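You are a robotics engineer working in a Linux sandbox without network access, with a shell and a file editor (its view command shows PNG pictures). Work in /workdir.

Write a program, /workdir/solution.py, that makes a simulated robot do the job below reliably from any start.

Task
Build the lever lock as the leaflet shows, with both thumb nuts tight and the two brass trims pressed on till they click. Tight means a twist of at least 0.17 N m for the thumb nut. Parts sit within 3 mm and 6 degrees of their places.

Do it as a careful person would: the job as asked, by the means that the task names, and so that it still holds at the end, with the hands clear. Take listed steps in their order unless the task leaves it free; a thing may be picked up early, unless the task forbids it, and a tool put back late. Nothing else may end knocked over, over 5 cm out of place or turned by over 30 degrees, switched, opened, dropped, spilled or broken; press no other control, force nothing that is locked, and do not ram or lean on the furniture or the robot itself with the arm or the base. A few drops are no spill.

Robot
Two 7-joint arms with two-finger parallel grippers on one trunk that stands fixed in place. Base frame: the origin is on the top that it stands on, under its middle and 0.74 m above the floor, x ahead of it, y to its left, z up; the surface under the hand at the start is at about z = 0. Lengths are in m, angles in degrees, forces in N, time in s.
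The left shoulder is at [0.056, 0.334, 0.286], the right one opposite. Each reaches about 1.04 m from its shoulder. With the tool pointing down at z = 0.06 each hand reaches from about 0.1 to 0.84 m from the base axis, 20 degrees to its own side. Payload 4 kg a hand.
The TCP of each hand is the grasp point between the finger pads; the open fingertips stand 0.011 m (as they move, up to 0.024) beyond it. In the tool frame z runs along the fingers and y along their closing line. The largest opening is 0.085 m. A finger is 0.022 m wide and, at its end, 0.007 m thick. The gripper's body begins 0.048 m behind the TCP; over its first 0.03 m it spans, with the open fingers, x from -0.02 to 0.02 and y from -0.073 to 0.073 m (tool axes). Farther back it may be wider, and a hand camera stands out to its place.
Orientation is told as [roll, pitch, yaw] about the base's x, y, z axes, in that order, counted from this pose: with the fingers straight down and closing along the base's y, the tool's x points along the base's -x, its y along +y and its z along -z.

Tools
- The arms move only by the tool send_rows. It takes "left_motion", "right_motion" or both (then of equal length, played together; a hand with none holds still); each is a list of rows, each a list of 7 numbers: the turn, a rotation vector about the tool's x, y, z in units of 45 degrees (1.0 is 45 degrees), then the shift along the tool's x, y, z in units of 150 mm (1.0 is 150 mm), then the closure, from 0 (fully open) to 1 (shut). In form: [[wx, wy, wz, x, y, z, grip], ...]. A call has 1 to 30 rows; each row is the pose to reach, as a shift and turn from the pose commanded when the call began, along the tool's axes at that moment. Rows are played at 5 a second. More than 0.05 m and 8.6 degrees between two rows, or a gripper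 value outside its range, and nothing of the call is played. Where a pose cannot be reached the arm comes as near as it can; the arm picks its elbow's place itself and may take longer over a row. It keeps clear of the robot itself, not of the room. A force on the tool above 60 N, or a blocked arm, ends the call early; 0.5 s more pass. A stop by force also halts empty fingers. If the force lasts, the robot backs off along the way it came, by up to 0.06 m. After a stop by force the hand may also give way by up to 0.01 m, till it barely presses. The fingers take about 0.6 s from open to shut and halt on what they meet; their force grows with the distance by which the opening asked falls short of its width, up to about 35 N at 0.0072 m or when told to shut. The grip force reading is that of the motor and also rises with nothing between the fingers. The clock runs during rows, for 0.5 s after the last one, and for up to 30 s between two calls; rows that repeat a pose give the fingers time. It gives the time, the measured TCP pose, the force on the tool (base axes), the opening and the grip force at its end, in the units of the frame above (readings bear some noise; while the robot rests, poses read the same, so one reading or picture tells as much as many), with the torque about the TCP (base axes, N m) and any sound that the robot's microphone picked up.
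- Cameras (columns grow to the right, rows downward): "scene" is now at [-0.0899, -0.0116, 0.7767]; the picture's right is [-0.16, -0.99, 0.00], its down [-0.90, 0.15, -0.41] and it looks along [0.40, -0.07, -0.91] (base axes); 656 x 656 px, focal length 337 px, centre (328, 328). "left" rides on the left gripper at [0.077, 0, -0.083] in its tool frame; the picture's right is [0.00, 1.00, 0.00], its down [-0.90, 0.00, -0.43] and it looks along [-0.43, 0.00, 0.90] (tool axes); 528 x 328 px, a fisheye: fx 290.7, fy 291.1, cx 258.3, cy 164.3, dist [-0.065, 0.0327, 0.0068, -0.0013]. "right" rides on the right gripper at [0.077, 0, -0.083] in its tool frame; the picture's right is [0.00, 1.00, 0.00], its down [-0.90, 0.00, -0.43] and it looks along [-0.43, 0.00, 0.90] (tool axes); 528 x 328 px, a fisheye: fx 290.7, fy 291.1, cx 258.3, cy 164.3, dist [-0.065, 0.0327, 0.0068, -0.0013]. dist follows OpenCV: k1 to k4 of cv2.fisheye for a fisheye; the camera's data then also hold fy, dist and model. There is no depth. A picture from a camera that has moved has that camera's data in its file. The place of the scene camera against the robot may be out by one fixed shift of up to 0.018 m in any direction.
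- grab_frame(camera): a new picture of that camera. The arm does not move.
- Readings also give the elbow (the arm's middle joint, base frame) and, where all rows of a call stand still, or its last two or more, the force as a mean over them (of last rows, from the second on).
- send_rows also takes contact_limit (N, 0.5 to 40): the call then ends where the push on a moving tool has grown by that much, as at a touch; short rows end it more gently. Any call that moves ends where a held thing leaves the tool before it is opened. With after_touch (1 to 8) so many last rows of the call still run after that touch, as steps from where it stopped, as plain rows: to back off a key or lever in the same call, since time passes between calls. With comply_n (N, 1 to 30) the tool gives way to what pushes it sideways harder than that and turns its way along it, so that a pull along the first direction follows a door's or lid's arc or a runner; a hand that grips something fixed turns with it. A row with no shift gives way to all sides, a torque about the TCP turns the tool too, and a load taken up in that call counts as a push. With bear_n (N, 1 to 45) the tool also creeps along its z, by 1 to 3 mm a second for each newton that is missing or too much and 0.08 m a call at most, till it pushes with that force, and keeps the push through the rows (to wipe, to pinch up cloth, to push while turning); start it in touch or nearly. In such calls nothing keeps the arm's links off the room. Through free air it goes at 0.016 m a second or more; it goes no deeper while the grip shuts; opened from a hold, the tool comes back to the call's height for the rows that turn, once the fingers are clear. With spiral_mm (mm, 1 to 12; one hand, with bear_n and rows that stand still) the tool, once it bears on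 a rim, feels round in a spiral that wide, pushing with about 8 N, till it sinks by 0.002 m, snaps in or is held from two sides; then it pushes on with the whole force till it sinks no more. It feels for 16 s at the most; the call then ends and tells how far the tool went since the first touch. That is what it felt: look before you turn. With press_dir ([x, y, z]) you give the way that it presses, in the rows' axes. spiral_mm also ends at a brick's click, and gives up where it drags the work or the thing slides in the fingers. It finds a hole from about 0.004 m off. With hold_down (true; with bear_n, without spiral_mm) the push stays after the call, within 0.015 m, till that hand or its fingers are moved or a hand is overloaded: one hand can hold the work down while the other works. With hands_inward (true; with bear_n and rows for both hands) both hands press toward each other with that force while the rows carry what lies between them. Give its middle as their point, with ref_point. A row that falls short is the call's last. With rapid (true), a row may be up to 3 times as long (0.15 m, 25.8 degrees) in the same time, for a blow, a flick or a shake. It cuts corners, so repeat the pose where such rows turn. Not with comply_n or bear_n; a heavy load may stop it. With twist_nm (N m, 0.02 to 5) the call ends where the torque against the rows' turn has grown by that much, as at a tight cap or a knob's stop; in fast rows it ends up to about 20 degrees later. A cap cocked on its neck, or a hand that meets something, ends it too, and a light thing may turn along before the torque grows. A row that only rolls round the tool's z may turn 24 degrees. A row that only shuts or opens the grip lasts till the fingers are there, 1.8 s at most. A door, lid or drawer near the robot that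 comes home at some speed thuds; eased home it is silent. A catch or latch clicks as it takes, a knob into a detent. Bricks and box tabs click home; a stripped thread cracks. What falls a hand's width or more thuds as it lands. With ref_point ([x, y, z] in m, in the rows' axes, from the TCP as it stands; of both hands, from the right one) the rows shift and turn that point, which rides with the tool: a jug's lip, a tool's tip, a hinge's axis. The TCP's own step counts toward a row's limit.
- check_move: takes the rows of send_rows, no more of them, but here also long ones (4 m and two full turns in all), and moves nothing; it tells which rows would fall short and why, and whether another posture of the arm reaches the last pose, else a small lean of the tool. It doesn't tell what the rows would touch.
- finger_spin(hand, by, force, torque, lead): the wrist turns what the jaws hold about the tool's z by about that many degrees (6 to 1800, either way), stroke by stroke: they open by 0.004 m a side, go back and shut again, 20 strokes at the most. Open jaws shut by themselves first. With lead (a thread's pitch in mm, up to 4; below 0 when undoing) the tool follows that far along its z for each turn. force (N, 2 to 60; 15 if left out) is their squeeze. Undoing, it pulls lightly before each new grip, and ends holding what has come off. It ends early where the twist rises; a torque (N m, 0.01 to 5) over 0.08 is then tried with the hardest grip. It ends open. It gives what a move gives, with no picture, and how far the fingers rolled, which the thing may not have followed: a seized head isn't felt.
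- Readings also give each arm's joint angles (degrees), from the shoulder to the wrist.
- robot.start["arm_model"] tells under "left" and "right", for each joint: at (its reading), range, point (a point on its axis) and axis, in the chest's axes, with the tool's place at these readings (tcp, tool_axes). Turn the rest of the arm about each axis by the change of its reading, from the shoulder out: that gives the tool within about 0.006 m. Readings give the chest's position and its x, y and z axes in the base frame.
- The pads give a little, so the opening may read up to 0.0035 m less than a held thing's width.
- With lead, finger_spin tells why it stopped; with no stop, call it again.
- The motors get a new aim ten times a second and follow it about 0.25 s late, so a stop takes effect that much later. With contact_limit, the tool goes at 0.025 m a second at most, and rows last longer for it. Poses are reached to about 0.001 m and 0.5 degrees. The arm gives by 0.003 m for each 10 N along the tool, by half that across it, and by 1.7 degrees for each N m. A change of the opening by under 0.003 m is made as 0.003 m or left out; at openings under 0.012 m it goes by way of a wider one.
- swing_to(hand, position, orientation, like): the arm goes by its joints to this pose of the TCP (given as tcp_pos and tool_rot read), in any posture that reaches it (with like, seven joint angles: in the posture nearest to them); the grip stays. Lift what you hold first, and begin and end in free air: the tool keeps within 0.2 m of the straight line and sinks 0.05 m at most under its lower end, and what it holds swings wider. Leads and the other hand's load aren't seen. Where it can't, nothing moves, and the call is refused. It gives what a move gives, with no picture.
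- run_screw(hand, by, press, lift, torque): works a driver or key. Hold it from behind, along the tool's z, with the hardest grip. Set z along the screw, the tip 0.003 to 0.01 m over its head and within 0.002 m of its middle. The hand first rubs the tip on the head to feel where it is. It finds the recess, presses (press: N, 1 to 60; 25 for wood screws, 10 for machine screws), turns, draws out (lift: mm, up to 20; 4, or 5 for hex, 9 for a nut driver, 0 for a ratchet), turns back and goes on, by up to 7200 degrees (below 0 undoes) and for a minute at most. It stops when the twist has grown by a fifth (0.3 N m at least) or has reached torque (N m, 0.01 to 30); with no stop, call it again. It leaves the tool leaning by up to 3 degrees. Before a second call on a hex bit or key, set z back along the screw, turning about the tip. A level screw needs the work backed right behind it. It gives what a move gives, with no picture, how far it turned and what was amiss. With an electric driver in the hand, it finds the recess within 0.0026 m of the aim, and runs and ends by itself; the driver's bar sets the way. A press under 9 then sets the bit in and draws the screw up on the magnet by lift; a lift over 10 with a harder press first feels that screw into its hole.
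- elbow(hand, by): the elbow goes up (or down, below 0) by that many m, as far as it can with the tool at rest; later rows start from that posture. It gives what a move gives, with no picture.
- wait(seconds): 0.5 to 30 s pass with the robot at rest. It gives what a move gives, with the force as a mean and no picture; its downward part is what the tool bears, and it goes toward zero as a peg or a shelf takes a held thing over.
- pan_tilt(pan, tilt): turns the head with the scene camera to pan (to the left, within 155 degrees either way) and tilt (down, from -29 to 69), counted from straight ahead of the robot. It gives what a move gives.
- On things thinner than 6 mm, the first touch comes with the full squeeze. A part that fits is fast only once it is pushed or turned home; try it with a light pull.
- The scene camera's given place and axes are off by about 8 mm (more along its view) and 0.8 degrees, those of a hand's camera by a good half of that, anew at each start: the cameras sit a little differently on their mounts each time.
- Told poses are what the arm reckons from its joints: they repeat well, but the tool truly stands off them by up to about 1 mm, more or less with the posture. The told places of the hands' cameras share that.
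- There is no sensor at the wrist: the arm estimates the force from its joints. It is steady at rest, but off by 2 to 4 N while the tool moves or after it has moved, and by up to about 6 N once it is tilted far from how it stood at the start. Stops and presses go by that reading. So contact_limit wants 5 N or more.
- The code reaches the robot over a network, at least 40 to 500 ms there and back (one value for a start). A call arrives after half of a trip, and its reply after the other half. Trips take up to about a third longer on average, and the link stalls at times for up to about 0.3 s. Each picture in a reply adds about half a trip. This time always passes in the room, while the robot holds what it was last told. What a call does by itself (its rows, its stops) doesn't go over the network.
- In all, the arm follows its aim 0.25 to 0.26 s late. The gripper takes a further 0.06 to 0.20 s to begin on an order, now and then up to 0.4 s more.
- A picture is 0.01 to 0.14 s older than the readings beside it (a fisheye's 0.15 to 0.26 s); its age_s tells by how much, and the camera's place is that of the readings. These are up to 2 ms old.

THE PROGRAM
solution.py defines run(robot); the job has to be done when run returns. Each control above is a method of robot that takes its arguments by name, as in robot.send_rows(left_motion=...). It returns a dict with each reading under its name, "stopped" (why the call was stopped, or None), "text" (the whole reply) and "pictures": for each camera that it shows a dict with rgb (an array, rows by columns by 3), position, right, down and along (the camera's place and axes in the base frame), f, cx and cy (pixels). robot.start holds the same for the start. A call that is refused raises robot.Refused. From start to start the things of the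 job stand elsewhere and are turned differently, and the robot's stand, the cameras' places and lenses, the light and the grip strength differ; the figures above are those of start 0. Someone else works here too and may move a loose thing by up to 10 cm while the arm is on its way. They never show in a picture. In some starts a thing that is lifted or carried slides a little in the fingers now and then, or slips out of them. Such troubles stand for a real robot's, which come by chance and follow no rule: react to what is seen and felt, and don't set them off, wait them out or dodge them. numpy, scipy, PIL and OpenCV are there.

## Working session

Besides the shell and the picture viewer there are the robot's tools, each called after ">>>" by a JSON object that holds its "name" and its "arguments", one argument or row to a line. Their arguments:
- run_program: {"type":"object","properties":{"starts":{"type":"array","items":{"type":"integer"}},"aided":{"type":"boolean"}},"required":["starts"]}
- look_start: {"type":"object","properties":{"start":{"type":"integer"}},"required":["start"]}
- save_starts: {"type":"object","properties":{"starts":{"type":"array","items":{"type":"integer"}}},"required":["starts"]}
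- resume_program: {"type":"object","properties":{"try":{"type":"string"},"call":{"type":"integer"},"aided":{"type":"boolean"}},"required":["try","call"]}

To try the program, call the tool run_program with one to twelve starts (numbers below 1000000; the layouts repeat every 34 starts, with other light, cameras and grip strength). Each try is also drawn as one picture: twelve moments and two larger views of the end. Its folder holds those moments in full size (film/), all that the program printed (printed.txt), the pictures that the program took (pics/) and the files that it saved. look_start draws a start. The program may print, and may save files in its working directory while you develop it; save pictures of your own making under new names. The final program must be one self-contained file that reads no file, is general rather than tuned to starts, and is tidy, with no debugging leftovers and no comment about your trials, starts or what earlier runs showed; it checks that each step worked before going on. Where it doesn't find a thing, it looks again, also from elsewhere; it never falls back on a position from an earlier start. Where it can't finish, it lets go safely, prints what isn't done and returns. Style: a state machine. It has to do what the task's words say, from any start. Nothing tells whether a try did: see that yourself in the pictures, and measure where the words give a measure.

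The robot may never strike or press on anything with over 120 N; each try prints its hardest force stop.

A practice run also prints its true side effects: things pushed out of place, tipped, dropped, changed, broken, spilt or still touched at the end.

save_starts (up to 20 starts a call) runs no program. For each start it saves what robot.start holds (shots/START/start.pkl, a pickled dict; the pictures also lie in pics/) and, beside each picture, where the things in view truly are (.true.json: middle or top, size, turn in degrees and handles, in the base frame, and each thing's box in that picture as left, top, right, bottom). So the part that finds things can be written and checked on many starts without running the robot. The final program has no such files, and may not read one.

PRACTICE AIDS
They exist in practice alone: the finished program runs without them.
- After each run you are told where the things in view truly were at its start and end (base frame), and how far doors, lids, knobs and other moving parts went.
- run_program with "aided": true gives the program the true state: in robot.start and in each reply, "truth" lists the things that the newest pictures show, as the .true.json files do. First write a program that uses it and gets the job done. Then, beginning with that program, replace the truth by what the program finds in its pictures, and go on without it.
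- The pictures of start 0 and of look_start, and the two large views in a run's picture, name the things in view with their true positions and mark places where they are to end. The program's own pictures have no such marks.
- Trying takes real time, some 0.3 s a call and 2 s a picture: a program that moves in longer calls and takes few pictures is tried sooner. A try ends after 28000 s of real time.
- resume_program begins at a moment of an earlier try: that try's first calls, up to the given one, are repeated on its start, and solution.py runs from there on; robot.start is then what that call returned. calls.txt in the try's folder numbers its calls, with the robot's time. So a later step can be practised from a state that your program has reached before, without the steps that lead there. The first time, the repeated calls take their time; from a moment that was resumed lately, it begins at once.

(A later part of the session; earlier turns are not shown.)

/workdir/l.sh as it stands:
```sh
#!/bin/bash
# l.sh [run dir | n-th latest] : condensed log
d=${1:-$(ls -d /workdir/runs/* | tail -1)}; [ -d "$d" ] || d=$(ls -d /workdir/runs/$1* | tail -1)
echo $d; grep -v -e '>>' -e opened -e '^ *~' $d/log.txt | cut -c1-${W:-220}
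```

```bash
cd /workdir && cat src/70_planning.py src/80_job.py
```

```text
# ----------------------------------------------------------------------------------------------
# Choosing how to hold a part so that it can be both taken and put in its place
# ----------------------------------------------------------------------------------------------

class Relief:
    """The heights of the things round a spot, each widened by a margin."""

    CELL, HALF = 0.5, 150

    def __init__(self, centre, things):
        self.corner, size = centre[:2] - self.HALF, int(2 * self.HALF / self.CELL)
        outlines = []
        for shape, pose in things:
            pose = pose @ inverse(shape.drawn)
            for rings, hole in shape.solids:
                rings = apply(pose, rings)
                for band in () if hole else zip(rings, rings[1:]):
                    cells = np.round((np.array(band)[..., :2] - self.corner) / self.CELL * 16).astype(np.int32)
                    flat = cells if abs(pose[2, 2]) > 0.99 else [cv2.convexHull(cells.reshape(-1, 2))]
                    outlines += [(np.array(band)[..., 2].max(), outline) for outline in flat]
        self.maps = {0: np.zeros((size, size), np.float32)}
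        for height, outline in sorted(outlines, key=lambda item: item[0]):
            cv2.fillPoly(self.maps[0], [outline], float(height), shift=4)

    def headroom(self, points, margin=0):
        """How far the points could sink before one of them meets something."""
        if margin not in self.maps:
            side = 2 * round(margin / self.CELL) + 1
            self.maps[margin] = cv2.dilate(self.maps[0], cv2.getStructuringElement(cv2.MORPH_ELLIPSE, (side, side)))
        cells = np.clip(((points[:, :2] - self.corner) / self.CELL + 0.5).astype(int), 0, len(self.maps[0]) - 1)
        return float((points[:, 2] - self.maps[margin][cells[:, 1], cells[:, 0]]).min())


Hold = collections.namedtuple("Hold", "tool width cost")
Stand = collections.namedtuple("Stand", "cost tool opening pose")
Plan = collections.namedtuple("Plan", "cost arm hold take put")


@functools.cache
def holds_of(kind):
    """All ways to hold the part, each with the tool's pose in the part's axes."""
    return [Hold(tool_at(point, yaw + side, lean) @ shift(z=5 - tip_depth(width)), width, cost)
            for point, yaw, width, cost in kind.grips for side in (-90, 90)[:1 + (kind.turns % 2)]
            for lean in (0, *(sign * lean for lean in (5, 10, 15, 20, *range(28, 180, 8)) for sign in (1, -1)))]


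def slant(tool):
    return 180 - tilt_of(tool)


class Site:
    """A pose at which a part is to be taken or put, among the things round it."""

    STEEPEST = 55

    def __init__(self, room, kind, pose, things, steepest=STEEPEST):
        self.room, self.kind, self.pose, self.steepest = room, kind, pose, steepest
        self.around, self.own = (Relief(apply(pose, kind.middle), some) for some in (things, [(kind.shape, pose)]))
        self.poses, self.known = pose @ np.array(kind.twins), {}

    def slants(self, hold):
        """For each of the part's twin poses the tool's pose, and its slant if that is allowed."""
        tools = self.poses @ hold.tool
        slants = np.degrees(np.arccos(np.clip(-tools[:, 2, 2], -1, 1)))
        return tools, np.where((slants <= self.steepest) & (np.abs(tools[:, 2, 1]) < 0.26), slants, np.inf)

    def fingers(self, tool, width):
        """The cost of the cramped room that the fingers have here, and how far to open them; None if they have none."""
        if self.own.headroom(apply(tool, hand_points(width + 1.5))) < 0:
            return None
        for cost, spare, margin in ((0, 10, 3), (0.3, 6, 2.5), (0.8, 4.5, 1.5), (1.6, 4, 0.5), (3, 3, 0), (6, 1, 0)):
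            points = apply(tool, hand_points(width, width + spare))
            if self.around.headroom(points, margin) > 0.4 and self.own.headroom(points[-2 * len(FINGER_BODY.points):]) > 0:
                rising = points[::7] + np.array([0, 50, 100])[:, None, None] * UP
                if min(self.room.workplace(rising).min(), self.room.robot(rising).min() - 3) > margin:
                    return cost, max(width + max(spare, 3), 12.5)
        return None

    def stand(self, arm, hold):
        """The best way for this arm to stand here with this hold; None if there is none."""
        key = arm.side, id(hold)
            options = []
            for pose, tool, slanted in zip(self.poses, *self.slants(hold)):
                bend = arm.limb.bend(tool) if np.isfinite(slanted) else 0
                room = self.fingers(tool, hold.width) if 22 < bend < 146 else None
                if room:
                    ease = max(0, 45 - bend) / 15 + max(0, bend - 135) / 10 + abs(arm.limb.sketch(tool)[6]) / 400
                    options.append(Stand(room[0] + ease + slanted / 12, tool, room[1], pose))
            reached = (option for option in sorted(options, key=lambda option: option.cost)
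                       if self.room.stance(arm.limb, [raised(option.tool, load_of(self.kind, inverse(hold.tool))), option.tool]))
            self.known[key] = next(reached, None)


def load_of(kind, held):
    """Balls round a part that is held in this pose of the tool's axes."""
    box = np.array(list(itertools.product(*np.linspace(kind.shape.points.min(0), kind.shape.points.max(0), 3).T)))
    return np.c_[apply(held, box), np.full(len(box), 4)]


def best_plan(arms, here, there, limit=np.inf):
    """The cheapest way for one arm to bring the part from one site to the other; None if there is none."""
    best = None
    floors = [(hold.cost + sum(site.slants(hold)[1].min() for site in (here, there)) / 12, hold) for hold in holds_of(here.kind)]
    for floor, hold in sorted(floors, key=lambda item: item[0]):
        if floor >= limit:
            break
        for arm in arms:
            put = there.stand(arm, hold)
            take = put and here.stand(arm, hold)
            if take and hold.cost + take.cost + put.cost < limit:
                limit = hold.cost + take.cost + put.cost
                best = Plan(limit, arm, hold, take, put)
    return best


class Planner:
    def __init__(self, cell, bench):
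        self.arms, self.bench = cell.arms, bench

    def site(self, part, pose, steepest=Site.STEEPEST):
        return Site(self.bench.room, part.kind, pose, self.bench.things(part), steepest)

    def free_spots(self, part):
        """Places on the bench where the part can be set down, those with most room and nearest the case first."""
        spots = apply(self.bench.case, np.array(list(itertools.product(range(-400, 341, 30), range(-280, 181, 30), [0]))))
        things = [apply(self.bench.case, CASE.points[::5]), *(other.points for other in self.bench.loose if other is not part)]
        room = self.bench.room
        gaps = np.min([cdist(spots[:, :2], np.concatenate(things)[:, :2]).min(1), room.workplace(spots),
                       room.robot(spots + 100 * UP) - 40], 0) - part.kind.radius
        covered = [Delaunay(points[:, :2]).find_simplex(spots[:, :2]) >= 0 for points in things]
        costs = length(spots - self.bench.case[:3, 3]) - 5 * np.minimum(gaps, 50)
        kept = np.zeros((0, 3))
        for index in np.argsort(costs):
            if gaps[index] > 12 and not np.any(covered, 0)[index] and np.all(length(kept - spots[index]) > 80):
                kept = np.r_[kept, spots[index, None]]
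        return kept

    def plan(self, part, goal, steepest=Site.STEEPEST):
        """How to bring the part to its goal, or else to a stop on the way; and whether it is the goal."""
        here, there = self.site(part, part.pose), self.site(part, goal, steepest)
        direct = best_plan(self.arms, here, there)
        best, limit = (direct, True), direct.cost - 5 if direct else np.inf
        for count, spot in enumerate(self.free_spots(part)):
            if limit < 2 or count > (2 if best[0] else 5):
                break
            for rest, yaw in itertools.product(part.kind.rests, range(0, 360, 45)):
                if abs(rest[2, 2]) > 0.99 and yaw >= 360 / part.kind.turns:
                    continue
                stop = self.site(part, planar(*spot, yaw) @ rest)
                second = best_plan(self.arms, stop, there, limit)
                first = second and best_plan(self.arms, here, stop, limit - second.cost)
                if first:
                    best, limit = (first, False), first.cost + second.cost - 1
        return best


# ----------------------------------------------------------------------------------------------
# The job: a state machine in which each state is a method that gives the next one
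# ----------------------------------------------------------------------------------------------

def grid(xs, ys, z):
    return np.array(list(itertools.product(xs, ys, [z])), float)


def level(pose):
    return planar(*pose[:2, 3], 0, yaw_of(pose))


def see_case(picture, guess, radius, others=(), shape=CASE):
    """The case's pose in the picture, sought within `radius` of the guess, and how well it fits."""
    if radius:
        yaws = np.arange(-(radius // 6), radius // 6 + 1) * 2
        guess = match(picture, CASE, [guess @ turn(z=yaw) for yaw in yaws], radius)[0][1]
    for spread in ([5, 5, 3, 0.5, 0.5, 3], [2, 2, 1, 0.3, 0.3, 1]):
        guess = fit([picture], shape, guess, spread, others=others)
    return guess, agreement(picture, shape, guess, others)


class Job:
    def __init__(self, robot):
        self.cell = Cell(robot)
        self.lookout = Lookout(self.cell)
        self.bench = self.planner = None
        self.part = self.plan = self.held = None
        self.final = False
        self.tries = collections.Counter()

    def run(self, state):
        while state:
            state = state()

    @property
    def arm(self):
        return self.plan.arm

    @property
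    def kind(self):
        return STEPS[len(self.bench.fitted)][0]

    @property
    def place(self):
        return STEPS[len(self.bench.fitted)][1]

    def count(self, what, limit):
        self.tries[what] += 1
        if self.tries[what] > limit:
            raise Trouble(f"too many tries to {what}")
        return self.tries[what]

    def find_case(self):
        scene = Picture(self.cell.reading["pictures"]["scene"], "scene")
        for _, guess in case_guesses(scene)[:3]:
            guess = level(guess)
            self.cell.room = Room(guess, [arm.limb for arm in self.cell.arms])
            picture, _ = self.lookout.look(apply(guess, grid((-90, 0, 90), (-80, 0, 80), 30)), 160, sight=300)
            case, worth = see_case(picture, guess, 30)
            note("case", case[:3, 3], yaw_of(case), worth)
            if worth > 0.45:
                self.cell.room = Room(level(case), [arm.limb for arm in self.cell.arms])
                self.bench = Bench(level(case), self.cell.room)
                self.planner = Planner(self.cell, self.bench)
                self.bench.observe(picture)
                return self.survey
        raise Trouble("the case was not found")

    def survey(self):
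        spots = apply(self.bench.case, grid(range(-480, 401, 30), range(-300, 351, 30), 8))
        spots = spots[(self.cell.room.workplace(spots) > 10) & (self.cell.room.robot(spots) > 10)]
        while len(spots) > 8 and self.bench.missing():
            picture, shown = self.lookout.look(spots, 240)
            self.bench.observe(picture)
            spots = spots[~shown]
        note("missing", [kind.name for kind in self.bench.missing()])
        return self.choose

    def seek(self):
        spots = apply(self.bench.case, grid(range(-480, 401, 30), range(-300, 351, 30), 8))
        spots = spots[(self.cell.room.workplace(spots) > 10) & (self.cell.room.robot(spots) > 10)]
        spots = spots[length(spots - self.lost) < 130]
        while len(spots) > 1 and self.kind in self.bench.missing():
            picture, shown = self.lookout.look(spots, 200)
            self.bench.observe(picture)
            spots = spots[~shown]
        return self.choose

    def choose(self):
        if len(self.bench.fitted) == len(STEPS):
            return None
        goal = self.bench.case @ shift(z=self.kind.drop) @ self.place
        options = []
        for part in self.bench.of_kind(self.kind):
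            plan, final = self.planner.plan(part, goal, 0.1 if self.kind is NUT else Site.STEEPEST)
            if plan:
                options.append((plan.cost + 10 * (not final), len(options), part, plan, final))
        if not options:
            raise Trouble(f"no way to fit the {self.kind.name}")
        _, _, self.part, self.plan, self.final = min(options)
        note("plan", self.kind.name, self.arm.side, self.plan.cost, self.final, slant(self.plan.take.tool), slant(self.plan.put.tool))
        return self.approach

    def hover(self, tool, things, lift):
        """The pose over this one at which the wide open hand is clear of the things, and at least `lift` higher."""
        headroom = Relief(tool[:3, 3], things).headroom(apply(tool, hand_points(WIDE, 50, 15)), 6)
        return shift(z=max(lift, 6 - headroom)) @ tool

    def approach(self):
        self.count("approach", 12)
        arm, take, part = self.arm, self.plan.take, self.part
        hover = self.hover(take.tool, self.bench.things(), 45)
        self.cell.travel(arm, [raised(hover), hover, take.tool])
        arm.move(hover, WIDE, step=25, rest=1)
        picture = arm.look()
        before = part.pose
        now = self.bench.track(picture, part)
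        if part.kind not in (COVER, KEY):
            now = max(now, self.bench.recognise(picture, part.kind, part.middle), key=lambda p: p.worth)
        note("close look", now.worth, (inverse(before) @ now.pose)[:3, 3], rotation_vector(inverse(before) @ now.pose))
        if now.worth < 0.45:
            self.bench.loose.remove(part)
            self.bench.observe(picture)
            self.lost = part.middle
            return self.seek
        part.pose, part.worth, part.eye = now.pose, now.worth, now.eye
        old = self.plan
        self.choose()
        change = inverse(old.take.tool) @ self.plan.take.tool
        if self.part is part and self.arm is arm and length(change[:3, 3]) < 15 and length(rotation_vector(change)) < 25:
            return self.grasp
        return self.approach

    def grasp(self):
        arm, take, hold = self.arm, self.plan.take, self.plan.hold
        arm.move(self.hover(take.tool, self.bench.things(), 30), take.opening, step=15, rest=2)
        above = shift(z=min(30, 12 + self.part.points[:, 2].max() - take.tool[2, 3] + tip_depth(hold.width))) @ take.tool
        arm.move(above, step=6)
        stopped = arm.move(take.tool, step=2, contact_limit=6)
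        note("down", stopped, (inverse(take.tool) @ arm.tool)[:3, 3], take.opening, arm.opening)
        arm.play([arm.aim] * 3, 0)
        note("closed", arm.opening, hold.width, arm.read("ft_force"))
        if abs(arm.opening - hold.width + 1.5) > 3:
            raise Trouble("bad grip")
        off = (inverse(arm.tool) @ take.tool)[:3, 3]
        self.held = shift(off[0], 0, off[2]) @ inverse(hold.tool)
        arm.load = load_of(self.kind, self.held)
        arm.move(shift(z=20) @ arm.aim, step=5)
        return self.carry

    def carry(self):
        arm, put = self.arm, self.plan.put
        things = self.bench.things(self.part)
        points = np.r_[apply(put.pose, self.kind.shape.points), apply(put.tool, hand_points(self.plan.hold.width))]
        self.entry = max(4, -Relief(put.pose[:3, 3], things).headroom(points, 3))
        above = shift(z=self.entry + 6) @ put.pose @ inverse(self.held)
        self.cell.travel(arm, [raised(above, arm.load), above, put.tool])
        arm.move(shift(z=20) @ above, step=25)
        arm.move(above, step=5)
        self.goal = put.pose
        return self.align if self.final else self.insert

    def assembly(self):
        return Assembly([(CASE, np.eye(4)), *((kind.shape, place) for kind, place in self.bench.fitted)])

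    def align(self):
        arm, kind = self.arm, self.kind
        picture = arm.look()
        case, worth = see_case(picture, self.bench.case, 0, [(kind.shape, arm.tool @ self.held)], self.assembly())
        grip = arm.tool @ shift(z=tip_depth(arm.opening) - 5)
        pose = fit([picture], kind.shape, arm.tool @ self.held, [1, 0.4, 0.7, 0.5, 1, 2], grip)
        change = inverse(grip) @ pose @ inverse(arm.tool @ self.held) @ grip
        note("align", worth, (inverse(self.bench.case) @ case)[:3, 3], rotation_vector(inverse(self.bench.case) @ case),
             "held", likeness(picture, kind, pose), change[:3, 3], rotation_vector(change))
        show(picture, [(self.assembly(), case), (kind.shape, pose)])
        self.held = inverse(arm.tool) @ pose
        twin = inverse(self.bench.case @ shift(z=kind.drop) @ self.place) @ self.plan.put.pose
        seat = case @ shift(z=kind.drop) @ self.place
        self.goal = planar(*seat[:3, 3], yaw_of(seat)) @ twin
        return self.insert

    def insert(self):
        arm, kind = self.arm, self.kind
        target = self.goal @ inverse(self.held)
        arm.move(shift(z=self.entry + 2) @ target, step=4)
        note("over", (inverse(self.bench.case) @ arm.tool - inverse(self.bench.case) @ target)[:3, 3], rotation_vector(inverse(target) @ arm.tool))
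        stopped = arm.move(shift(z=0 if kind.drop and self.final else -2) @ target, step=1.2, contact_limit=6)
        gap = arm.tool[2, 3] - target[2, 3]
        note("insert", bool(stopped), (inverse(self.bench.case) @ arm.tool - inverse(self.bench.case) @ target)[:3, 3], arm.read("ft_force"))
        if kind is NUT and self.final:
            return self.screw
        if kind in (OVAL_TRIM, ROUND_TRIM) and self.final:
            return self.press
        if gap > (3 if kind.drop else 1.5):
            self.count("insert", 3)
            return self.align
        return self.release

    def screw(self):
        arm = self.arm
        for _ in range(3):
            reply = self.cell.call("finger_spin", hand=arm.side, by=1800, force=15, torque=0.25, lead=1.25)
            arm.aim = arm.tool
            note("spin", reply["fingers rolled"], reply["stopped"], (arm.tool @ self.held - self.goal)[:3, 3], arm.joints)
            if reply["stopped"]:
                break
        show(arm.look(), [(NUT.shape, arm.tool @ self.held)])
        return self.release

    def press(self):
        arm = self.arm
        for _ in range(8):
            stopped = arm.move(shift(z=-2) @ arm.aim, step=1, rest=2)
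            note("press", stopped, (arm.tool @ self.held - self.goal)[:3, 3], arm.read("ft_force"), arm.opening)
            if arm.read("ft_force")[2] > 40 or stopped:
                break
        show(arm.look(), [(self.kind.shape, arm.tool @ self.held)])
        arm.move(arm.tool)
        return self.release

    def release(self):
        arm = self.arm
        pose = arm.tool @ self.held
        arm.play([arm.aim] * 3, self.plan.put.opening)
        arm.load = NO_LOAD
        note("opened", arm.opening, self.plan.put.opening, arm.read("ft_force"))
        if self.final:
            self.bench.loose.remove(self.part)
            self.bench.fitted.append(STEPS[len(self.bench.fitted)])
        else:
            self.part.pose = self.plan.put.pose
        hover = self.hover(arm.aim, self.bench.things(), 45)
        arm.move(shift(z=15) @ arm.aim, step=4)
        arm.move(hover, step=12)
        arm.play([hover] * 3, WIDE)
        return self.inspect

    def inspect(self):
        picture = self.arm.look()
        if self.final:
            kind, place = self.bench.fitted[-1]
            case, worth = see_case(picture, self.bench.case, 0, (), self.assembly())
            others = self.bench.lock()[:-1]
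            pose = fit([picture], kind.shape, case @ place, [1.5, 1.5, 0.5, 0.5, 0.5, 3], others=others)
            off = inverse(case @ place) @ pose
            note("inspect", worth, agreement(picture, kind.shape, pose, others), off[:3, 3], rotation_vector(off))
            show(picture, [(CASE, case), (kind.shape, pose)])
            self.bench.fitted[-1] = kind, inverse(case) @ pose
        self.tries.clear()
        return self.choose


def run(robot):
    job = Job(robot)
    job.run(job.find_case)
```

```bash
cd /workdir && cat dev/r_dev.py dev/tools.py dev/t_plan.py dev/t_find.py dev/fake.py
```

```text
# ---- development harness ----
import pickle, glob, os, json, traceback
np.set_printoptions(precision=2,suppress=True,linewidth=200)
_G=dict(n=0,calls=0,pic=0,job=None,state='')
_KINDS={K.name:K for K in [s[0] for s in STEPS]+BOARDS}
def _fmt(a):
    if isinstance(a,(float,np.floating)): return '%.2f'%a
    if isinstance(a,np.ndarray): return '['+' '.join('%.2f'%x for x in a.ravel())+']'
    return str(a)
def note(*a):
    with open('log.txt','a') as f: f.write('%d %.0fs '%(_G['calls'],_G.get('t',0))+' '.join(map(_fmt,a))+'\n')
def show(pic,items,s=3):
    im=cv2.resize(np.ascontiguousarray(pic.rgb[:,:,::-1]),None,fx=s,fy=s,interpolation=cv2.INTER_CUBIC)
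    for k,(sh,T) in enumerate(items):
        idx,_=pic.visible(sh,T,[o for o in items if o[0] is not sh])
        for q in pic.project(apply(T,sh.points[idx]))*s+(s-1)/2:
            cv2.circle(im,tuple(np.round(q*16).astype(int)),9,[(0,255,0),(255,0,255),(0,0,255),(255,255,0)][k%4],-1,cv2.LINE_AA,4)
    cv2.imwrite('o%03d_%s.jpg'%(_G['pic'],_G['state']),cv2.rotate(im,cv2.ROTATE_180),[1,88])
class _P(pickle.Pickler):
    def persistent_id(self,o):
        if isinstance(o,Kind): return ('K',o.name)
        if o is _G['robot']: return ('R',)
        if isinstance(o,type) and globals().get(o.__name__) is o and o.__module__==Job.__module__: return ('T',o.__name__)
        if isinstance(o,Shape):
            for k,v in globals().items():
                if v is o: return ('T',k)
            for k,v in _KINDS.items():
                if v.shape is o: return ('S',k)
    def reducer_override(self,o):
        if isinstance(o,Picture):
            d={k:v for k,v in vars(o).items() if k in('camera','tool','opening','fingers','rgb','focal','centre','fisheye','told','pose','balls')}
            d['tints']={}
            return object.__new__,(Picture,),d
        return NotImplemented
class _U(pickle.Unpickler):
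    def persistent_load(self,p):
        return _KINDS[p[1]] if p[0]=='K' else _G['robot'] if p[0]=='R' else _KINDS[p[1]].shape if p[0]=='S' else globals()[p[1]]
Picture.image=functools.cached_property(lambda s:s.rgb.astype(np.float32)); Picture.image.__set_name__(Picture,'image')
def _dump(o,f):
    with open(f,'wb') as h: _P(h).dump(o)
def _load(f):
    with open(f,'rb') as h: return _U(h).load()
_call=Cell.call
def _logged(self,name,**k):
    try: r=_call(self,name,**k)
    finally: _G['calls']+=1
    _G['t']=r.get('time_s',_G.get('t',0)); _G['last']=r
    extra=[l for l in r.get('text','').split('\n') if not l.startswith(('left','right','time_s','chest','head pan','taken','stopped','strokes','fingers rolled'))]
    if r.get('stopped') and 'as much as was asked' not in r['stopped'] or extra: note('!!',name,r.get('stopped'),extra)
    with open('text.txt','a') as f: f.write('#%d %s %s\n%s\n'%(_G['calls'],name,{a:b for a,b in k.items() if 'motion' not in a},r.get('text','')))
    return r
Cell.call=_logged
_play=Arm.play
def _played(self,poses,*a,**k):
    r=_play(self,poses,*a,**k)
    with open('aims.txt','a') as f: f.write(json.dumps([_G['calls'],self.side,bool(r),poses[-1].tolist(),self.tool.tolist(),self.joints.tolist(),self.read('ft_force').tolist()])+'\n')
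    return r
Arm.play=_played
_look=Arm.look
def _saved(self):
    p=_look(self); _G['pic']+=1; _dump(p,'p%03d_%s.pkl'%(_G['pic'],_G['state'])); return p
Arm.look=_saved
def _key(r): return '%.4f_%.4f_%.1f'%(sum(r['left_tcp_pos']),sum(r['right_tcp_pos']),r['time_s'])
def _hook(job,state):
    _G['state']=state.__name__; _G['job']=job
    if _G.get('last') and job.bench:
        keep=job.cell.reading; job.cell.reading={k:v for k,v in keep.items() if k not in('pictures','truth')}
        os.makedirs('st',exist_ok=True); f='st/%s.pkl'%_key(keep)
        if not os.path.exists(f): _dump((job,state.__name__,_G['calls'],_G['pic']),f)
        job.cell.reading=keep
    note('>>',state.__name__,len(job.bench.fitted) if job.bench else '')
def _wrap(name):
    f=getattr(Job,name)
    @functools.wraps(f)
    def g(self,*a):
        if _G.get('depth'): return f(self,*a)
        _hook(self,g); t0=time.process_time(); _G['depth']=1
        try:
            if STOP(self,name): return None
            return f(self,*a)
        except Trouble as e: note('TROUBLE',name,e); raise
        finally:
            _G['depth']=0
            if time.process_time()-t0>8: note('cpu',time.process_time()-t0)
    setattr(Job,name,g)
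def STOP(job,name): return False
_run=run
def run(robot):
    _G['robot']=robot
    for n in STATES: _wrap(n)
    try:
        if robot.start['time_s']>0.5:
            num=lambda k:np.array(list(map(float,k.split('_'))))*(100,100,1)
            f=min(sorted(glob.glob('/workdir/runs/*_%s/st/*.pkl'%os.getcwd().split('_')[-1]),reverse=True),key=lambda f:round(length(num(os.path.basename(f)[:-4])-num(_key(robot.start))),1))
            note('key',_key(robot.start))
            job,name,_G['calls'],_G['pic']=_load(f); job.cell.reading=robot.start; note('resumed',f)
            job.run(RESUME(job,name))
        else: _run(robot)
    except Exception: note(traceback.format_exc()); print(traceback.format_exc()[-600:])
def RESUME(job,name): return getattr(job,name)
STATES='find_case survey seek choose approach grasp carry align insert screw press release inspect'.split()
import sys, os, glob, pickle, time
sys.path.insert(0,'/workdir/dev')
for _f in sorted(glob.glob('/workdir/src/[1-8]*.py')):
    exec(compile(open(_f).read(),_f,'exec'))
np.set_printoptions(precision=2,suppress=True,linewidth=200)
def load(f,usecam=True):
    p=pickle.load(open(f,'rb'))
    T=np.eye(4); T[:3,:3]=p['R']; T[:3,3]=p['tcp']*1000
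    pic=Picture(p,p['hand'],T,p['width']*1000); pic.name=os.path.basename(f)[:-4]
    return pic
def overlay(pic,items,s=4,pad=25,box=None,rot=True,others=()):
    """items: (shape,pose) list -> BGR crop with the model edges drawn"""
    uvs=[]
    for sh,T in items:
        idx,_=pic.visible(sh,T,[o for o in list(items)+list(others) if o[0] is not sh])
        uvs.append(pic.project(apply(T,sh.points[idx])))
    if box is None:
        a=np.concatenate(uvs); c=(a.min(0)+a.max(0))/2 if len(a) else np.array([260,160])
        if np.ndim(pad): h=np.array(pad)
        else: h=(a.max(0)-a.min(0))/2+pad
        box=[*np.round(c-h).astype(int),*(np.round(c-h).astype(int)+np.round(2*h).astype(int))]
    M=np.array([[s,0,-box[0]*s+(s-1)/2],[0,s,-box[1]*s+(s-1)/2]],float)
    im=cv2.warpAffine(np.ascontiguousarray(pic.rgb[:,:,::-1]),M,(int((box[2]-box[0])*s),int((box[3]-box[1])*s)),flags=cv2.INTER_CUBIC)
    for k,uv in enumerate(uvs):
        for q in uv@M[:,:2].T+M[:,2]:
            cv2.circle(im,tuple(np.round(q*16).astype(int)),10,[(0,255,0),(255,0,255),(0,0,255),(255,255,0)][k%4],-1,cv2.LINE_AA,4)
    if rot: im=cv2.rotate(im,cv2.ROTATE_180)
    cv2.putText(im,getattr(pic,'name',''),(3,14),0,0.5,(0,255,255),1)
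    return im
def tile(ims,out,cols=3):
    h=max(i.shape[0] for i in ims); w=max(i.shape[1] for i in ims)
    ims=[cv2.copyMakeBorder(i,0,h-i.shape[0],0,w-i.shape[1],0) for i in ims]
    while len(ims)%cols: ims.append(ims[0]*0)
    cv2.imwrite(out,np.vstack([np.hstack(ims[i:i+cols]) for i in range(0,len(ims),cols)]))
def rectify(pic,T,x0,x1,y0,y1,res=0.1,grid=5):
    u,v=np.meshgrid(np.arange(x0,x1,res),np.arange(y1,y0,-res))
    m=pic.project(apply(T,np.stack([u,v,0*u],-1))).astype(np.float32)
    im=cv2.remap(np.ascontiguousarray(pic.rgb[:,:,::-1]),m[...,0],m[...,1],cv2.INTER_CUBIC)
    if grid:
        for x in range(int(np.ceil(x0/grid)*grid),int(x1)+1,grid):
            for y in range(int(np.ceil(y0/grid)*grid),int(y1)+1,grid):
                cv2.circle(im,(round((x-x0)/res),round((y1-y)/res)),3 if x==0 and y==0 else 1,(0,0,255) if x%10==0 and y%10==0 else (0,255,0),-1)
            if x%10==0: cv2.putText(im,str(x),(round((x-x0)/res)-8,im.shape[0]-3),0,0.4,(255,255,0),1)
        for y in range(int(np.ceil(y0/10)*10),int(y1)+1,10): cv2.putText(im,str(y),(1,round((y1-y)/res)+4),0,0.4,(255,255,0),1)
    cv2.putText(im,getattr(pic,'name',''),(30,14),0,0.5,(0,255,255),1)
    return im
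def mount(x): return shift(77,0,-83)@nudge(x)@shift(-77,0,83)@MOUNT0
MOUNT0=np.eye(4); MOUNT0[:3,:3]=np.array([[0,1,0],[-.9026,0,-.4305],[-.4305,0,.9026]]).T; MOUNT0[:3,3]=[77,0,-83]
def survey(k):
    f=sorted(glob.glob(f'/workdir/runs/*_start{k}/survey.pkl'))[-1]; d=pickle.load(open(f,'rb')); pics=[]
    for q in d['pics']:
        p=Picture.__new__(Picture); p.__dict__.update(q); p.image=p.rgb.astype(np.float32)
        p.balls=NO_LOAD; p.tints={}; p.fingers=[(FINGER,pose) for pose in finger_poses(p.tool,p.opening)]; p.pose=p.tool@d['mounts'][p.camera]; pics.append(p)
    return pics,d['case']
def truth(k):
    import json
    return json.load(open(glob.glob(f'/workdir/shots/{k%34}/pics/*scene.true.json')[0]))['things']
SURVEYS=[0,2,4,33,35,37]+list(range(39,67))
NAMES={'latch bolt':LATCH,'latch spring':SPRING,'latch follower':FOLLOWER,'snib slide':SNIB,'dead bolt':DEAD_BOLT,'key barrel':BARREL,'spacer sleeve':SLEEVE,'clear lock plate':COVER,'spindle knob':KNOB,'lever key':KEY,'thumb nut':NUT,'knob rose':ROUND_TRIM,**{l.name+' plate':l for l in LEVERS}}
def true_poses(k,things=None):
    out=[]
    for t in things or truth(k):
        if t['name'] not in NAMES: print('unknown',t); continue
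        K=NAMES[t['name']]
        out.append((K,planar(*np.array(t['centre'])*1000,t['yaw'])@turn(y=t['tilt'])@shift(*-K.middle),t['tilt']))
    return out

def room_of(k,C):
    s=pickle.load(open(f'/workdir/shots/{k%34}/start.pkl','rb'))
    return Room(C,[Limb(s['arm_model'][h],np.array(s['chest position'])) for h in ('left','right')])
exec(open('/workdir/dev/tools.py').read())
KINDS={K.name:K for K in [s[0] for s in STEPS]+BOARDS}
class A: pass
def setup(k):
    d=pickle.load(open(f'/workdir/dev/bench/{k}.pkl','rb')); C=d['case']; b=Bench(C,room_of(k,C))
    b.loose=[Part(KINDS[n],T,w) for n,T,w,_ in d['loose']]
    for K,T,t in true_poses(k):
        if K in (SPRING,BARREL,KEY) or (K is KNOB and t<5) or K in LEVERS:
            T=shift(z=-apply(T,K.shape.points)[:,2].min())@T if apply(T,K.shape.points)[:,2].min()<2 else T
            b.loose=[p for p in b.loose if p.kind is not K]+[Part(K,T)]
    s=pickle.load(open(f'/workdir/shots/{k}/start.pkl','rb')); c=A(); c.arms=[]
    for h in ('left','right'):
        a=A(); a.side=h; a.limb=Limb(s['arm_model'][h],np.array(s['chest position'])); c.arms.append(a)
    return c,b
if __name__=='__main__':
  for k in (list(map(int,sys.argv[1:])) if sys.argv[1] not in 'ab' else range('ab'.index(sys.argv[1]),34,2)):
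    c,b=setup(k); P=Planner(c,b); out=[]; t0=time.time()
    for K,G in STEPS:
        parts=b.of_kind(K)
        if parts:
            p=parts[0]; txt=''
            for _ in range(3):
                pl,direct=P.plan(p,b.case@shift(z=K.drop)@G,0.1 if K is NUT and os.environ.get('N') else 55)
                if pl is None: txt+='NONE'; break
                txt+='%s%.0f/%.0f'%(pl.arm.side[0],pl.cost,slant(pl.put.tool))
                if direct: break
                txt+='>'; p.pose=pl.put.pose
            if 'NONE' in txt or '>' in txt or pl.cost>3.5 or len(sys.argv)<3 and sys.argv[1] not in 'ab': out.append(K.name.replace(' lever','')+':'+txt)
            b.loose.remove(p)
        b.fitted.append((K,G))
    print(k,'%.0fs'%(time.time()-t0),*out,flush=True)
exec(open('/workdir/dev/tools.py').read())
def bench_of(k,verbose=True):
    pics,C=survey(k); C=fit([pics[2]],CASE,C,[3,3,2,.5,.5,3]); C=planar(*C[:2,3],0,yaw_of(C)); b=Bench(C,room_of(k,C)); t0=time.time(); n=[]
    for p in pics[2:]: b.observe(p); n.append(len(b.missing()))
    out=[f'{k}: {time.time()-t0:.0f}s',n,[(p.kind.name,float(round(p.worth,2))) for p in b.loose if p.worth<0.58]]
    for K in set(b.wanted):
        if sum(p.kind is K for p in b.loose)<b.wanted.count(K): out.append('MISSING '+K.name)
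    for K,T,t in true_poses(k):
        c=[p for p in b.loose if p.kind is K]
        if c:
            p=min(c,key=lambda p:length(p.middle-apply(T,K.middle))); d=length(p.middle-apply(T,K.middle))
            a=min(length(rotation_vector(inverse(p.pose@tw)@T)) for tw in K.twins) if t<20 else abs(tilt_of(p.pose)-t)
            if d>4 or a>(10 if K not in (KNOB,) else 50): out.append(f'BAD {K.name} {d:.0f}mm {a:.0f}deg w{p.worth:.2f}')
    if verbose: print(*out,flush=True)
    pickle.dump(dict(case=C,loose=[(p.kind.name,p.pose,p.worth,p.distance) for p in b.loose]),open(f'/workdir/dev/bench/{k%34}.pkl','wb'))
    return b,pics
if __name__=='__main__':
    for k in (list(map(int,sys.argv[1:])) if sys.argv[1] not in 'ab' else SURVEYS['ab'.index(sys.argv[1])::2]): bench_of(k)
# kinematic stand-in for the robot, for testing planners offline
exec(open('/workdir/dev/tools.py').read())
class Fake:
    class Refused(Exception): pass
    def __init__(s,k):
        s.start=pickle.load(open(f'/workdir/shots/{k}/start.pkl','rb')); s.r=dict(s.start); s.t=0; s.log=[]
        s.L={h:Limb(s.start['arm_model'][h],np.array(s.start['chest position'])) for h in ('left','right')}
    def set(s,h,q):
        T=s.L[h].frames(q)[2]; s.r=dict(s.r); s.r[h+'_joint angles']=q; s.r[h+'_tcp_pos']=T[:3,3]/1000
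        s.r[h+'_tool_rot']=Rotation.from_matrix((T@DOWN)[:3,:3]).as_euler('xyz',degrees=True); return s.r
    def swing_to(s,hand,position,orientation,like):
        d=np.abs(np.array(like)-s.r[hand+'_joint angles']).max(); s.t+=d/20+0.5; s.log.append((hand[0],round(d)))
        return s.set(hand,np.array(like))
    def send_rows(s,**k):
        for h in ('left','right'):
            if h+'_motion' in k:
                q=np.array(s.r[h+'_joint angles']); T=s.L[h].frames(q)[2]
                for row in k[h+'_motion']:
                    q=s.L[h].solve(q,T@shift(*np.array(row[3:6])*150)@turn(*np.array(row[:3])*45)); s.t+=0.2
                s.set(h,q)
        s.t+=0.5
        return s.r
    def grab_frame(s,camera): return s.r
CASES=pickle.load(open('/workdir/dev/cases.pkl','rb'))
time.sleep=lambda t:None
```

```bash
cd /workdir && ls runs/ | tail -20 && W=200 ./l.sh 018 | tail -70 && ls runs/018_start28 | head -80 | tr '\n' ' '
```

```text
010_start57
011_start58
011_start59
011_start60
011_start61
011_start62
011_start63
011_start64
011_start65
011_start66
012_start0
013_start28
013_start6
014_start28
014_start6
015_start28
016_start28
017_start28
018_start28
019_start28
460 1128s closed 34.00 34 [1.40 -1.60 1.20]
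466 1141s align 0.40 [0.21 0.36 0.06] [0.14 0.11 0.08] held 0.85 [-0.80 0.01 0.19] [0.02 -0.15 -0.00]
467 1143s over [-0.39 -0.26 5.89] [0.12 0.05 -0.03]
468 1145s insert True [0.31 -0.06 1.39] [2.20 -0.50 2.60]
469 1146s press None [0.23 -0.26 1.37] [2.40 -0.20 5.60] 34.00
470 1148s press None [0.57 -0.66 1.27] [1.90 0.80 9.20] 34.00
471 1149s press None [0.77 -0.66 1.17] [0.90 0.80 12.80] 34.00
472 1151s press None [1.16 -0.81 1.28] [0.20 2.80 16.90] 34.00
473 1152s press None [1.27 -0.86 1.27] [-0.90 2.60 20.40] 34.00
474 1154s press None [1.27 -0.81 1.18] [-1.70 3.50 24.10] 34.00
475 1155s press None [1.26 -0.81 1.18] [-2.50 4.40 27.90] 34.00
476 1157s press None [1.26 -0.91 1.18] [-3.40 5.50 31.60] 34.00
483 1165s inspect 0.44 0.59 [0.34 -0.27 0.59] [0.02 0.08 1.88]
483 1165s plan round trim right 0.71 True 0.00 0.00
488 1175s close look 0.87 [-0.24 -0.16 0.00] [0.00 0.00 -3.89]
488 1175s plan round trim right 0.72 True 0.00 0.00
491 1181s down None [0.60 0.29 0.18] 43 43.30
492 1183s closed 32.60 33 [-1.30 0.80 0.10]
498 1191s align 0.45 [-0.36 -0.22 0.50] [-0.16 0.34 -0.08] held 0.44 [0.41 -0.04 -0.09] [0.05 -0.13 -0.05]
499 1193s over [-0.17 -0.26 6.04] [-0.05 0.07 0.05]
500 1195s insert True [-0.07 -0.26 5.04] [-0.90 -0.20 1.20]
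501 1196s press None [-0.01 -0.22 5.04] [-2.00 -1.10 5.00] 31.80
502 1198s press None [0.02 -0.27 4.94] [-3.20 -2.40 8.70] 31.80
503 1199s press None [0.01 -0.23 4.94] [-4.20 -3.20 12.50] 31.80
504 1201s press None [0.01 -0.23 4.64] [-5.30 -4.00 16.00] 31.80
505 1202s press None [0.02 -0.37 4.14] [-5.70 -4.50 18.20] 31.80
506 1204s press None [0.02 -0.37 3.94] [-6.60 -5.20 21.90] 31.80
507 1205s press None [0.38 0.10 2.54] [-6.50 -5.20 23.40] 31.80
508 1207s press None [0.88 0.10 1.44] [-5.90 -5.30 24.10] 31.80
515 1214s inspect 0.51 0.82 [-0.10 -0.49 0.62] [0.16 0.05 -0.37]
515 1214s plan key left 0.29 True 0.00 0.00
518 1219s close look 0.49 [-0.09 0.47 0.00] [-0.00 -0.00 0.61]
518 1219s plan key left 0.29 True 0.00 0.00
521 1226s down None [-0.00 -0.20 -0.19] 14.80 14.40
522 1227s closed 4.80 4.80 [0.10 -1.20 1.30]
531 1240s align 0.49 [0.49 0.65 -0.22] [0.15 0.10 0.04] held 0.30 [-0.66 0.10 -0.07] [-0.10 0.29 -0.85]
532 1242s over [-0.29 0.35 38.45] [0.00 0.29 0.08]
534 1250s insert False [-0.09 0.05 -0.25] [0.20 -1.40 7.60]
539 1257s inspect 0.48 0.55 [-0.95 0.34 0.03] [0.00 0.52 1.26]
539 1257s plan knob left 1.06 True 5.00 5.00
542 1263s close look 0.84 [0.28 0.57 0.00] [-0.00 0.00 -81.92]
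542 1263s plan knob left 1.09 True 5.00 5.00
545 1271s down None [0.28 -0.08 -0.07] 46 45.90
546 1272s closed 35.50 36 [1.50 -1.10 2.10]
552 1281s align 0.52 [-0.02 0.27 -0.58] [0.01 0.20 -0.02] held 0.47 [0.31 -0.07 -0.53] [-0.63 -0.50 -0.03]
553 1283s over [0.24 0.22 36.95] [0.28 0.10 -0.16]
555 1291s insert True [0.34 -0.38 3.65] [0.40 -2.00 1.80]
556 1291s align 0.50 [-0.19 0.18 0.14] [-0.06 0.35 0.03] held 0.52 [0.22 -0.21 -0.49] [-0.01 0.63 -0.23]
557 1295s over [0.22 0.38 36.80] [-0.08 0.14 0.16]
558 1302s insert True [0.52 -0.13 3.30] [0.30 -0.50 3.60]
559 1302s align 0.49 [-0.10 0.18 -0.17] [-0.06 0.28 0.03] held 0.53 [-0.04 -0.12 0.08] [-0.10 0.44 -0.50]
560 1305s over [-0.10 -0.27 37.07] [-0.11 0.09 0.07]
562 1313s insert True [0.20 -0.07 3.57] [0.80 -2.10 2.60]
563 1313s align 0.49 [-0.10 0.22 -0.05] [-0.05 0.40 0.00] held 0.53 [0.21 0.05 -0.30] [0.15 0.16 0.40]
564 1317s over [0.28 -0.10 37.43] [0.08 0.24 0.04]
566 1325s insert True [0.38 0.10 3.73] [1.20 -1.80 2.30]
566 1325s TROUBLE insert too many tries to insert
566 1325s Traceback (most recent call last):
  File "solution.py", line 1953, in run
    job.run(RESUME(job,name))
  File "solution.py", line 1632, in run
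    state = state()
  File "solution.py", line 1936, in g
    return f(self,*a)
  File "solution.py", line 1794, in insert
    self.count("insert", 3)
  File "solution.py", line 1649, in count
    raise Trouble(f"too many tries to {what}")
<run_path>.Trouble: too many tries to insert

aims.txt calls.txt film film.png log.txt o049_align.jpg o050_inspect.jpg o052_align.jpg o053_screw.jpg o054_inspect.jpg o056_align.jpg o057_screw.jpg o058_inspect.jpg o060_align.jpg o061_press.jpg o062_inspect.jpg o064_align.jpg o065_press.jpg o066_inspect.jpg o068_align.jpg o069_inspect.jpg o071_align.jpg o072_align.jpg o073_align.jpg o074_align.jpg p048_approach.pkl p049_align.pkl p050_inspect.pkl p051_approach.pkl p052_align.pkl p053_screw.pkl p054_inspect.pkl p055_approach.pkl p056_align.pkl p057_screw.pkl p058_inspect.pkl p059_approach.pkl p060_align.pkl p061_press.pkl p062_inspect.pkl p063_approach.pkl p064_align.pkl p065_press.pkl p066_inspect.pkl p067_approach.pkl p068_align.pkl p069_inspect.pkl p070_approach.pkl p071_align.pkl p072_align.pkl p073_align.pkl p074_align.pkl pics printed.txt solution.py st text.txt 
```

```bash
cd /workdir && tail -n +$(grep -n 'development harness' solution.py | cut -d: -f1) solution.py | tail -n +104 ; ls /tmp/*.py; grep -n -A28 'finger_spin' runs/018_start28/text.txt | head -80
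```

```text
    cell=job.cell; arm=cell.arms[1]; C=job.bench.case
    for nm,(u,v) in (('round',SPINDLE),('oval',(-22,-38))):
        T=C@tool_at((u,v,60+tip_depth(0)),135 if nm=='round' else 90)
        cell.travel(arm,[raised(T),T])
        arm.move(shift(z=8)@T,0,step=20,rest=2)
        s=arm.move(shift(z=-4)@T,step=1,contact_limit=5)
        note(nm,'touch',(arm.tool-T)[:3,3],arm.read('ft_force'))
        for k in range(12):
            s=arm.move(shift(z=-2)@arm.aim,step=1,rest=2)
            note('press',s,(arm.tool-T)[:3,3],arm.read('ft_force'),arm.opening)
            if arm.read('ft_force')[2]>50 or s: break
        arm.move(shift(z=40)@T,step=5); arm.open(); show(arm.look(),[])
    # nut
    T=C@tool_at((*STUDS[0],52+6.5+tip_depth(23)-5),180)
    cell.travel(arm,[raised(T),T]); arm.move(shift(z=20)@T,33,step=20,rest=2); arm.move(T,step=3,contact_limit=6)
    for op in (21,0):
        arm.play([T]*3,op); note('grip',arm.opening,arm.read('gripper_force'),arm.read('wrist_torque'))
        for a in range(2,41,2):
            arm.play([T@turn(z=a)]*2); note('turn',a,rotation_vector(inverse(T)@arm.tool)[2],arm.read('wrist_torque')[2],arm.opening)
        arm.play([arm.aim]*3,33); note('open',arm.read('wrist_torque')[2]); show(arm.look(),[]); arm.move(T)
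    arm.move(shift(z=40)@T,step=5)
/tmp/a.py
/tmp/b.py
/tmp/dbg.py
/tmp/p.py
/tmp/t.py
/tmp/x.py
746:#417 finger_spin {'hand': 'right', 'by': 1800, 'force': 15, 'torque': 0.25, 'lead': 1.25}
747-time_s: 775.1
748-left_tcp_pos: [0.2602, 0.3277, 0.34]
749-left_tool_rot: [-0.1, -0.1, 143.7]
750-left_ft_force: [1.6, -1.5, 0.9]
751-left_mean force: [1.62, -1.44, 0.94]
752-left_wrist_torque: [0.39, 0.04, 0.09]
753-left_width: 0.0851
754-left_gripper_force: 0.0
755-left_joint angles: [0.2, -15.3, -0.2, 113.0, 0.1, 82.3, 35.9]
756-left_elbow: [-0.051, 0.3361, 0.6921]
757-right_tcp_pos: [0.3544, -0.047, 0.0795]
758-right_tool_rot: [0.6, -0.9, 4.8]
759-right_ft_force: [-0.5, -0.2, -1.5]
760-right_mean force: [-0.47, -0.17, -1.5]
761-right_wrist_torque: [0.07, 0.14, -0.05]
762-right_width: 0.0344
763-right_gripper_force: 0.0
764-right_joint angles: [79.6, 40.7, 53.5, 114.3, -45.4, 47.4, -175.2]
765-right_elbow: [0.1179, -0.058, 0.6008]
766-chest position: [-0.0, 0.0001, 0.2858]
767-chest axes: [[1.0, 0.0, 0.0], [0.0, 1.0, 0.0], [0.0, 0.0, 1.0]]
768-head pan, tilt: [-9.1, 64.8]
769-fingers rolled: 940.0
770-strokes: 6
771:#418 finger_spin {'hand': 'right', 'by': 1800, 'force': 15, 'torque': 0.25, 'lead': 1.25}
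772-time_s: 845.3
773-left_tcp_pos: [0.2602, 0.3277, 0.34]
774-left_tool_rot: [-0.1, -0.1, 143.7]
775-left_ft_force: [1.5, -1.5, 1.0]
776-left_mean force: [1.56, -1.46, 1.02]
777-left_wrist_torque: [0.4, 0.04, 0.09]
778-left_width: 0.0851
779-left_gripper_force: 0.0
780-left_joint angles: [0.2, -15.3, -0.2, 113.0, 0.1, 82.3, 35.9]
781-left_elbow: [-0.051, 0.3361, 0.6921]
782-right_tcp_pos: [0.3534, -0.0467, 0.0767]
783-right_tool_rot: [-0.5, -1.2, 4.3]
784-right_ft_force: [0.0, 0.4, 0.3]
785-right_mean force: [-0.06, 0.34, 0.27]
786-right_wrist_torque: [-0.07, 0.05, -0.01]
787-right_width: 0.0344
788-right_gripper_force: 0.0
789-right_joint angles: [81.4, 42.2, 55.4, 114.1, -46.1, 48.3, -175.8]
790-right_elbow: [0.1113, -0.048, 0.5941]
791-chest position: [-0.0, 0.0001, 0.2858]
792-chest axes: [[1.0, 0.0, 0.0], [0.0, 1.0, 0.0], [0.0, 0.0, 1.0]]
793-head pan, tilt: [-9.1, 64.8]
794-fingers rolled: 900.0
795-strokes: 6
796:#419 finger_spin {'hand': 'right', 'by': 1800, 'force': 15, 'torque': 0.25, 'lead': 1.25}
797-time_s: 892.0
798-left_tcp_pos: [0.2602, 0.3277, 0.34]
799-left_tool_rot: [-0.1, -0.1, 143.7]
800-left_ft_force: [1.5, -1.4, 1.2]
801-left_mean force: [1.58, -1.43, 1.16]
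802-left_wrist_torque: [0.36, 0.02, 0.07]
803-left_width: 0.0851
804-left_gripper_force: 0.0
805-left_joint angles: [0.2, -15.3, -0.2, 113.0, 0.1, 82.3, 35.9]
806-left_elbow: [-0.051, 0.3361, 0.6921]
807-right_tcp_pos: [0.3538, -0.0468, 0.076]
808-right_tool_rot: [-0.3, 1.1, 166.7]
809-right_ft_force: [-1.2, -0.3, 1.1]
810-right_mean force: [-1.11, -0.32, 1.14]
811-right_wrist_torque: [-0.2, -0.07, 0.08]
812-right_width: 0.0337
813-right_gripper_force: 0.1
814-right_joint angles: [51.1, 32.0, 9.5, 113.2, -7.5, 34.5, -50.2]
815-right_elbow: [0.205, -0.1589, 0.642]
816-chest position: [-0.0, 0.0001, 0.2858]
817-chest axes: [[1.0, 0.0, 0.0], [0.0, 1.0, 0.0], [0.0, 0.0, 1.0]]
818-head pan, tilt: [-9.1, 64.8]
819-fingers rolled: 286.0
820-strokes: 6
821-stopped: the twist at the wrist rose to the torque asked for
822-#420 grab_frame {'camera': 'right'}
823-taken
824-#421 send_rows {}
--
```

View /workdir/runs/018_start28/film.png

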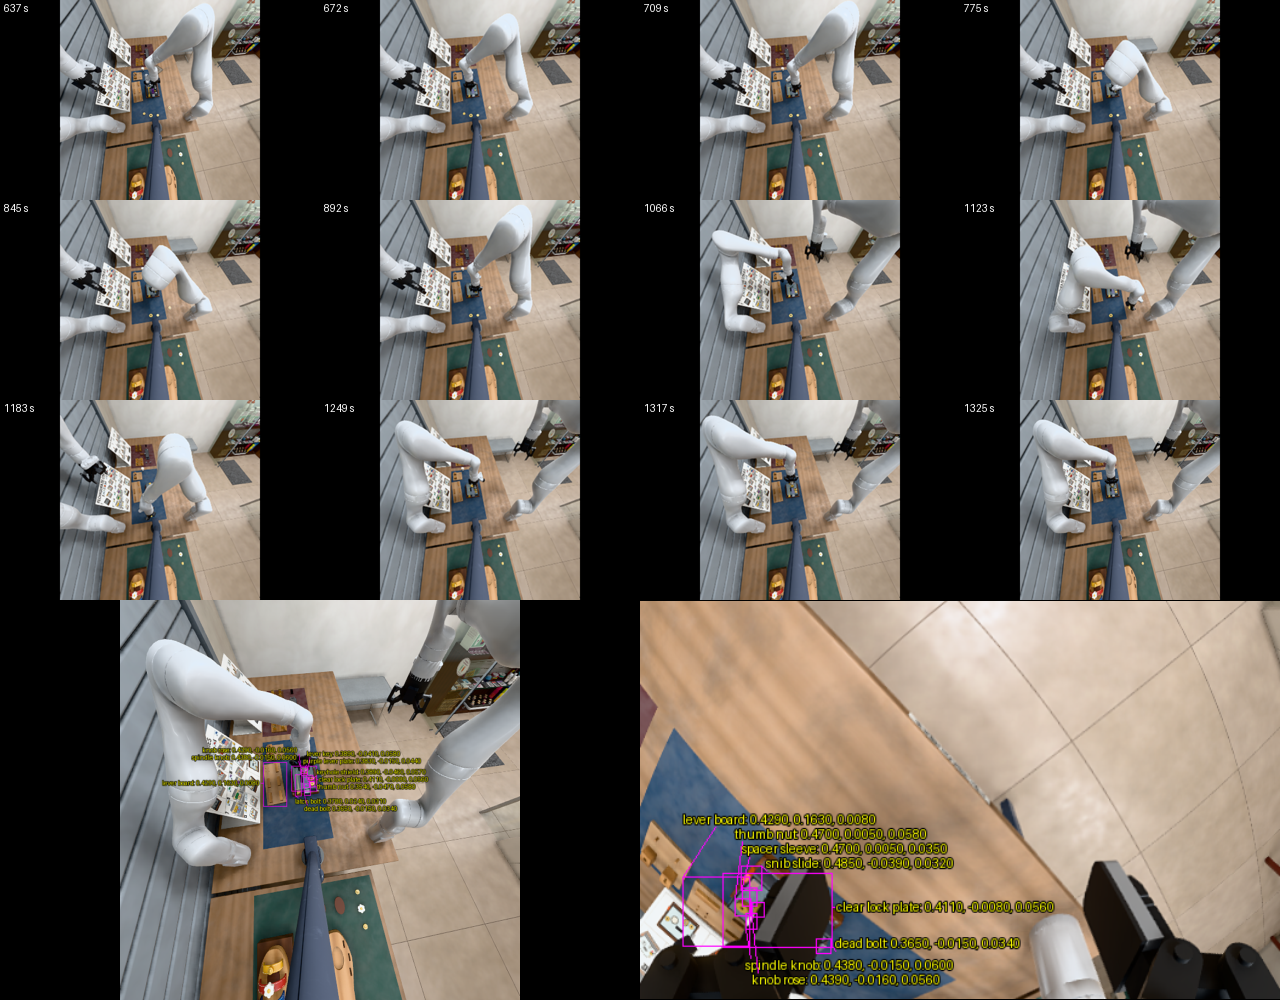

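```bash
cd /workdir && cat runs/018_start28/calls.txt | sed -n 400,440p | cut -c1-160; grep -n -i -B2 -A3 heard runs/019_start28/text.txt | head -30; grep -i -n -E 'leav|left the|slip|slid' runs/*/text.txt | cut -c1-260 | head; grep -h '^stopped' runs/01[3-9]*/text.txt | sed 's/[0-9.]\+/N/g' | sort | uniq -c
```

```text
400 685.8 s swing_to
401 687.7 s swing_to
402 689.1 s send_rows
403 689.5 s grab_frame
404 695.3 s send_rows
405 696.3 s send_rows
406 699.2 s send_rows
407 700.8 s send_rows
408 702.4 s send_rows
409 703.8 s send_rows
410 706.1 s swing_to
411 707.1 s send_rows
412 708.7 s send_rows
413 709.1 s grab_frame
414 710.7 s send_rows
415 713.0 s send_rows
416 775.1 s finger_spin
417 845.3 s finger_spin
418 892.0 s finger_spin
419 892.4 s grab_frame
420 893.6 s send_rows
421 895.0 s send_rows
422 896.2 s send_rows
423 898.0 s send_rows
424 898.4 s grab_frame
425 903.9 s send_rows
426 906.6 s swing_to
427 910.8 s swing_to
428 912.2 s send_rows
429 912.7 s grab_frame
430 916.6 s send_rows
431 917.6 s send_rows
432 920.4 s send_rows
433 922.0 s send_rows
434 923.6 s send_rows
435 925.1 s send_rows
436 927.9 s swing_to
437 928.9 s send_rows
438 930.5 s send_rows
439 930.9 s grab_frame
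440 932.6 s send_rows
259-chest axes: [[1.0, 0.0, 0.0004], [0.0, 1.0, 0.0], [-0.0004, 0.0, 1.0]]
260-head pan, tilt: [-9.1, 64.8]
261:heard: snap
262-#458 send_rows {}
263-time_s: 1065.0
264-left_tcp_pos: [0.36, 0.3282, 0.3402]
--
614-chest axes: [[1.0, 0.0, 0.0003], [0.0, 1.0, 0.0], [-0.0003, 0.0, 1.0]]
615-head pan, tilt: [-9.1, 64.8]
616:heard: snap
617-#474 send_rows {}
618-time_s: 1092.2
619-left_tcp_pos: [0.36, 0.3282, 0.3401]
      8 stopped in row N (left hand): the force on the tool changed by as much as was asked; the commanded pose now lies on the row's line, as far along as the tool got
      8 stopped in row N (right hand): the force on the tool changed by as much as was asked; the commanded pose now lies on the row's line, as far along as the tool got
      3 stopped: the twist at the wrist rose to the torque asked for
```

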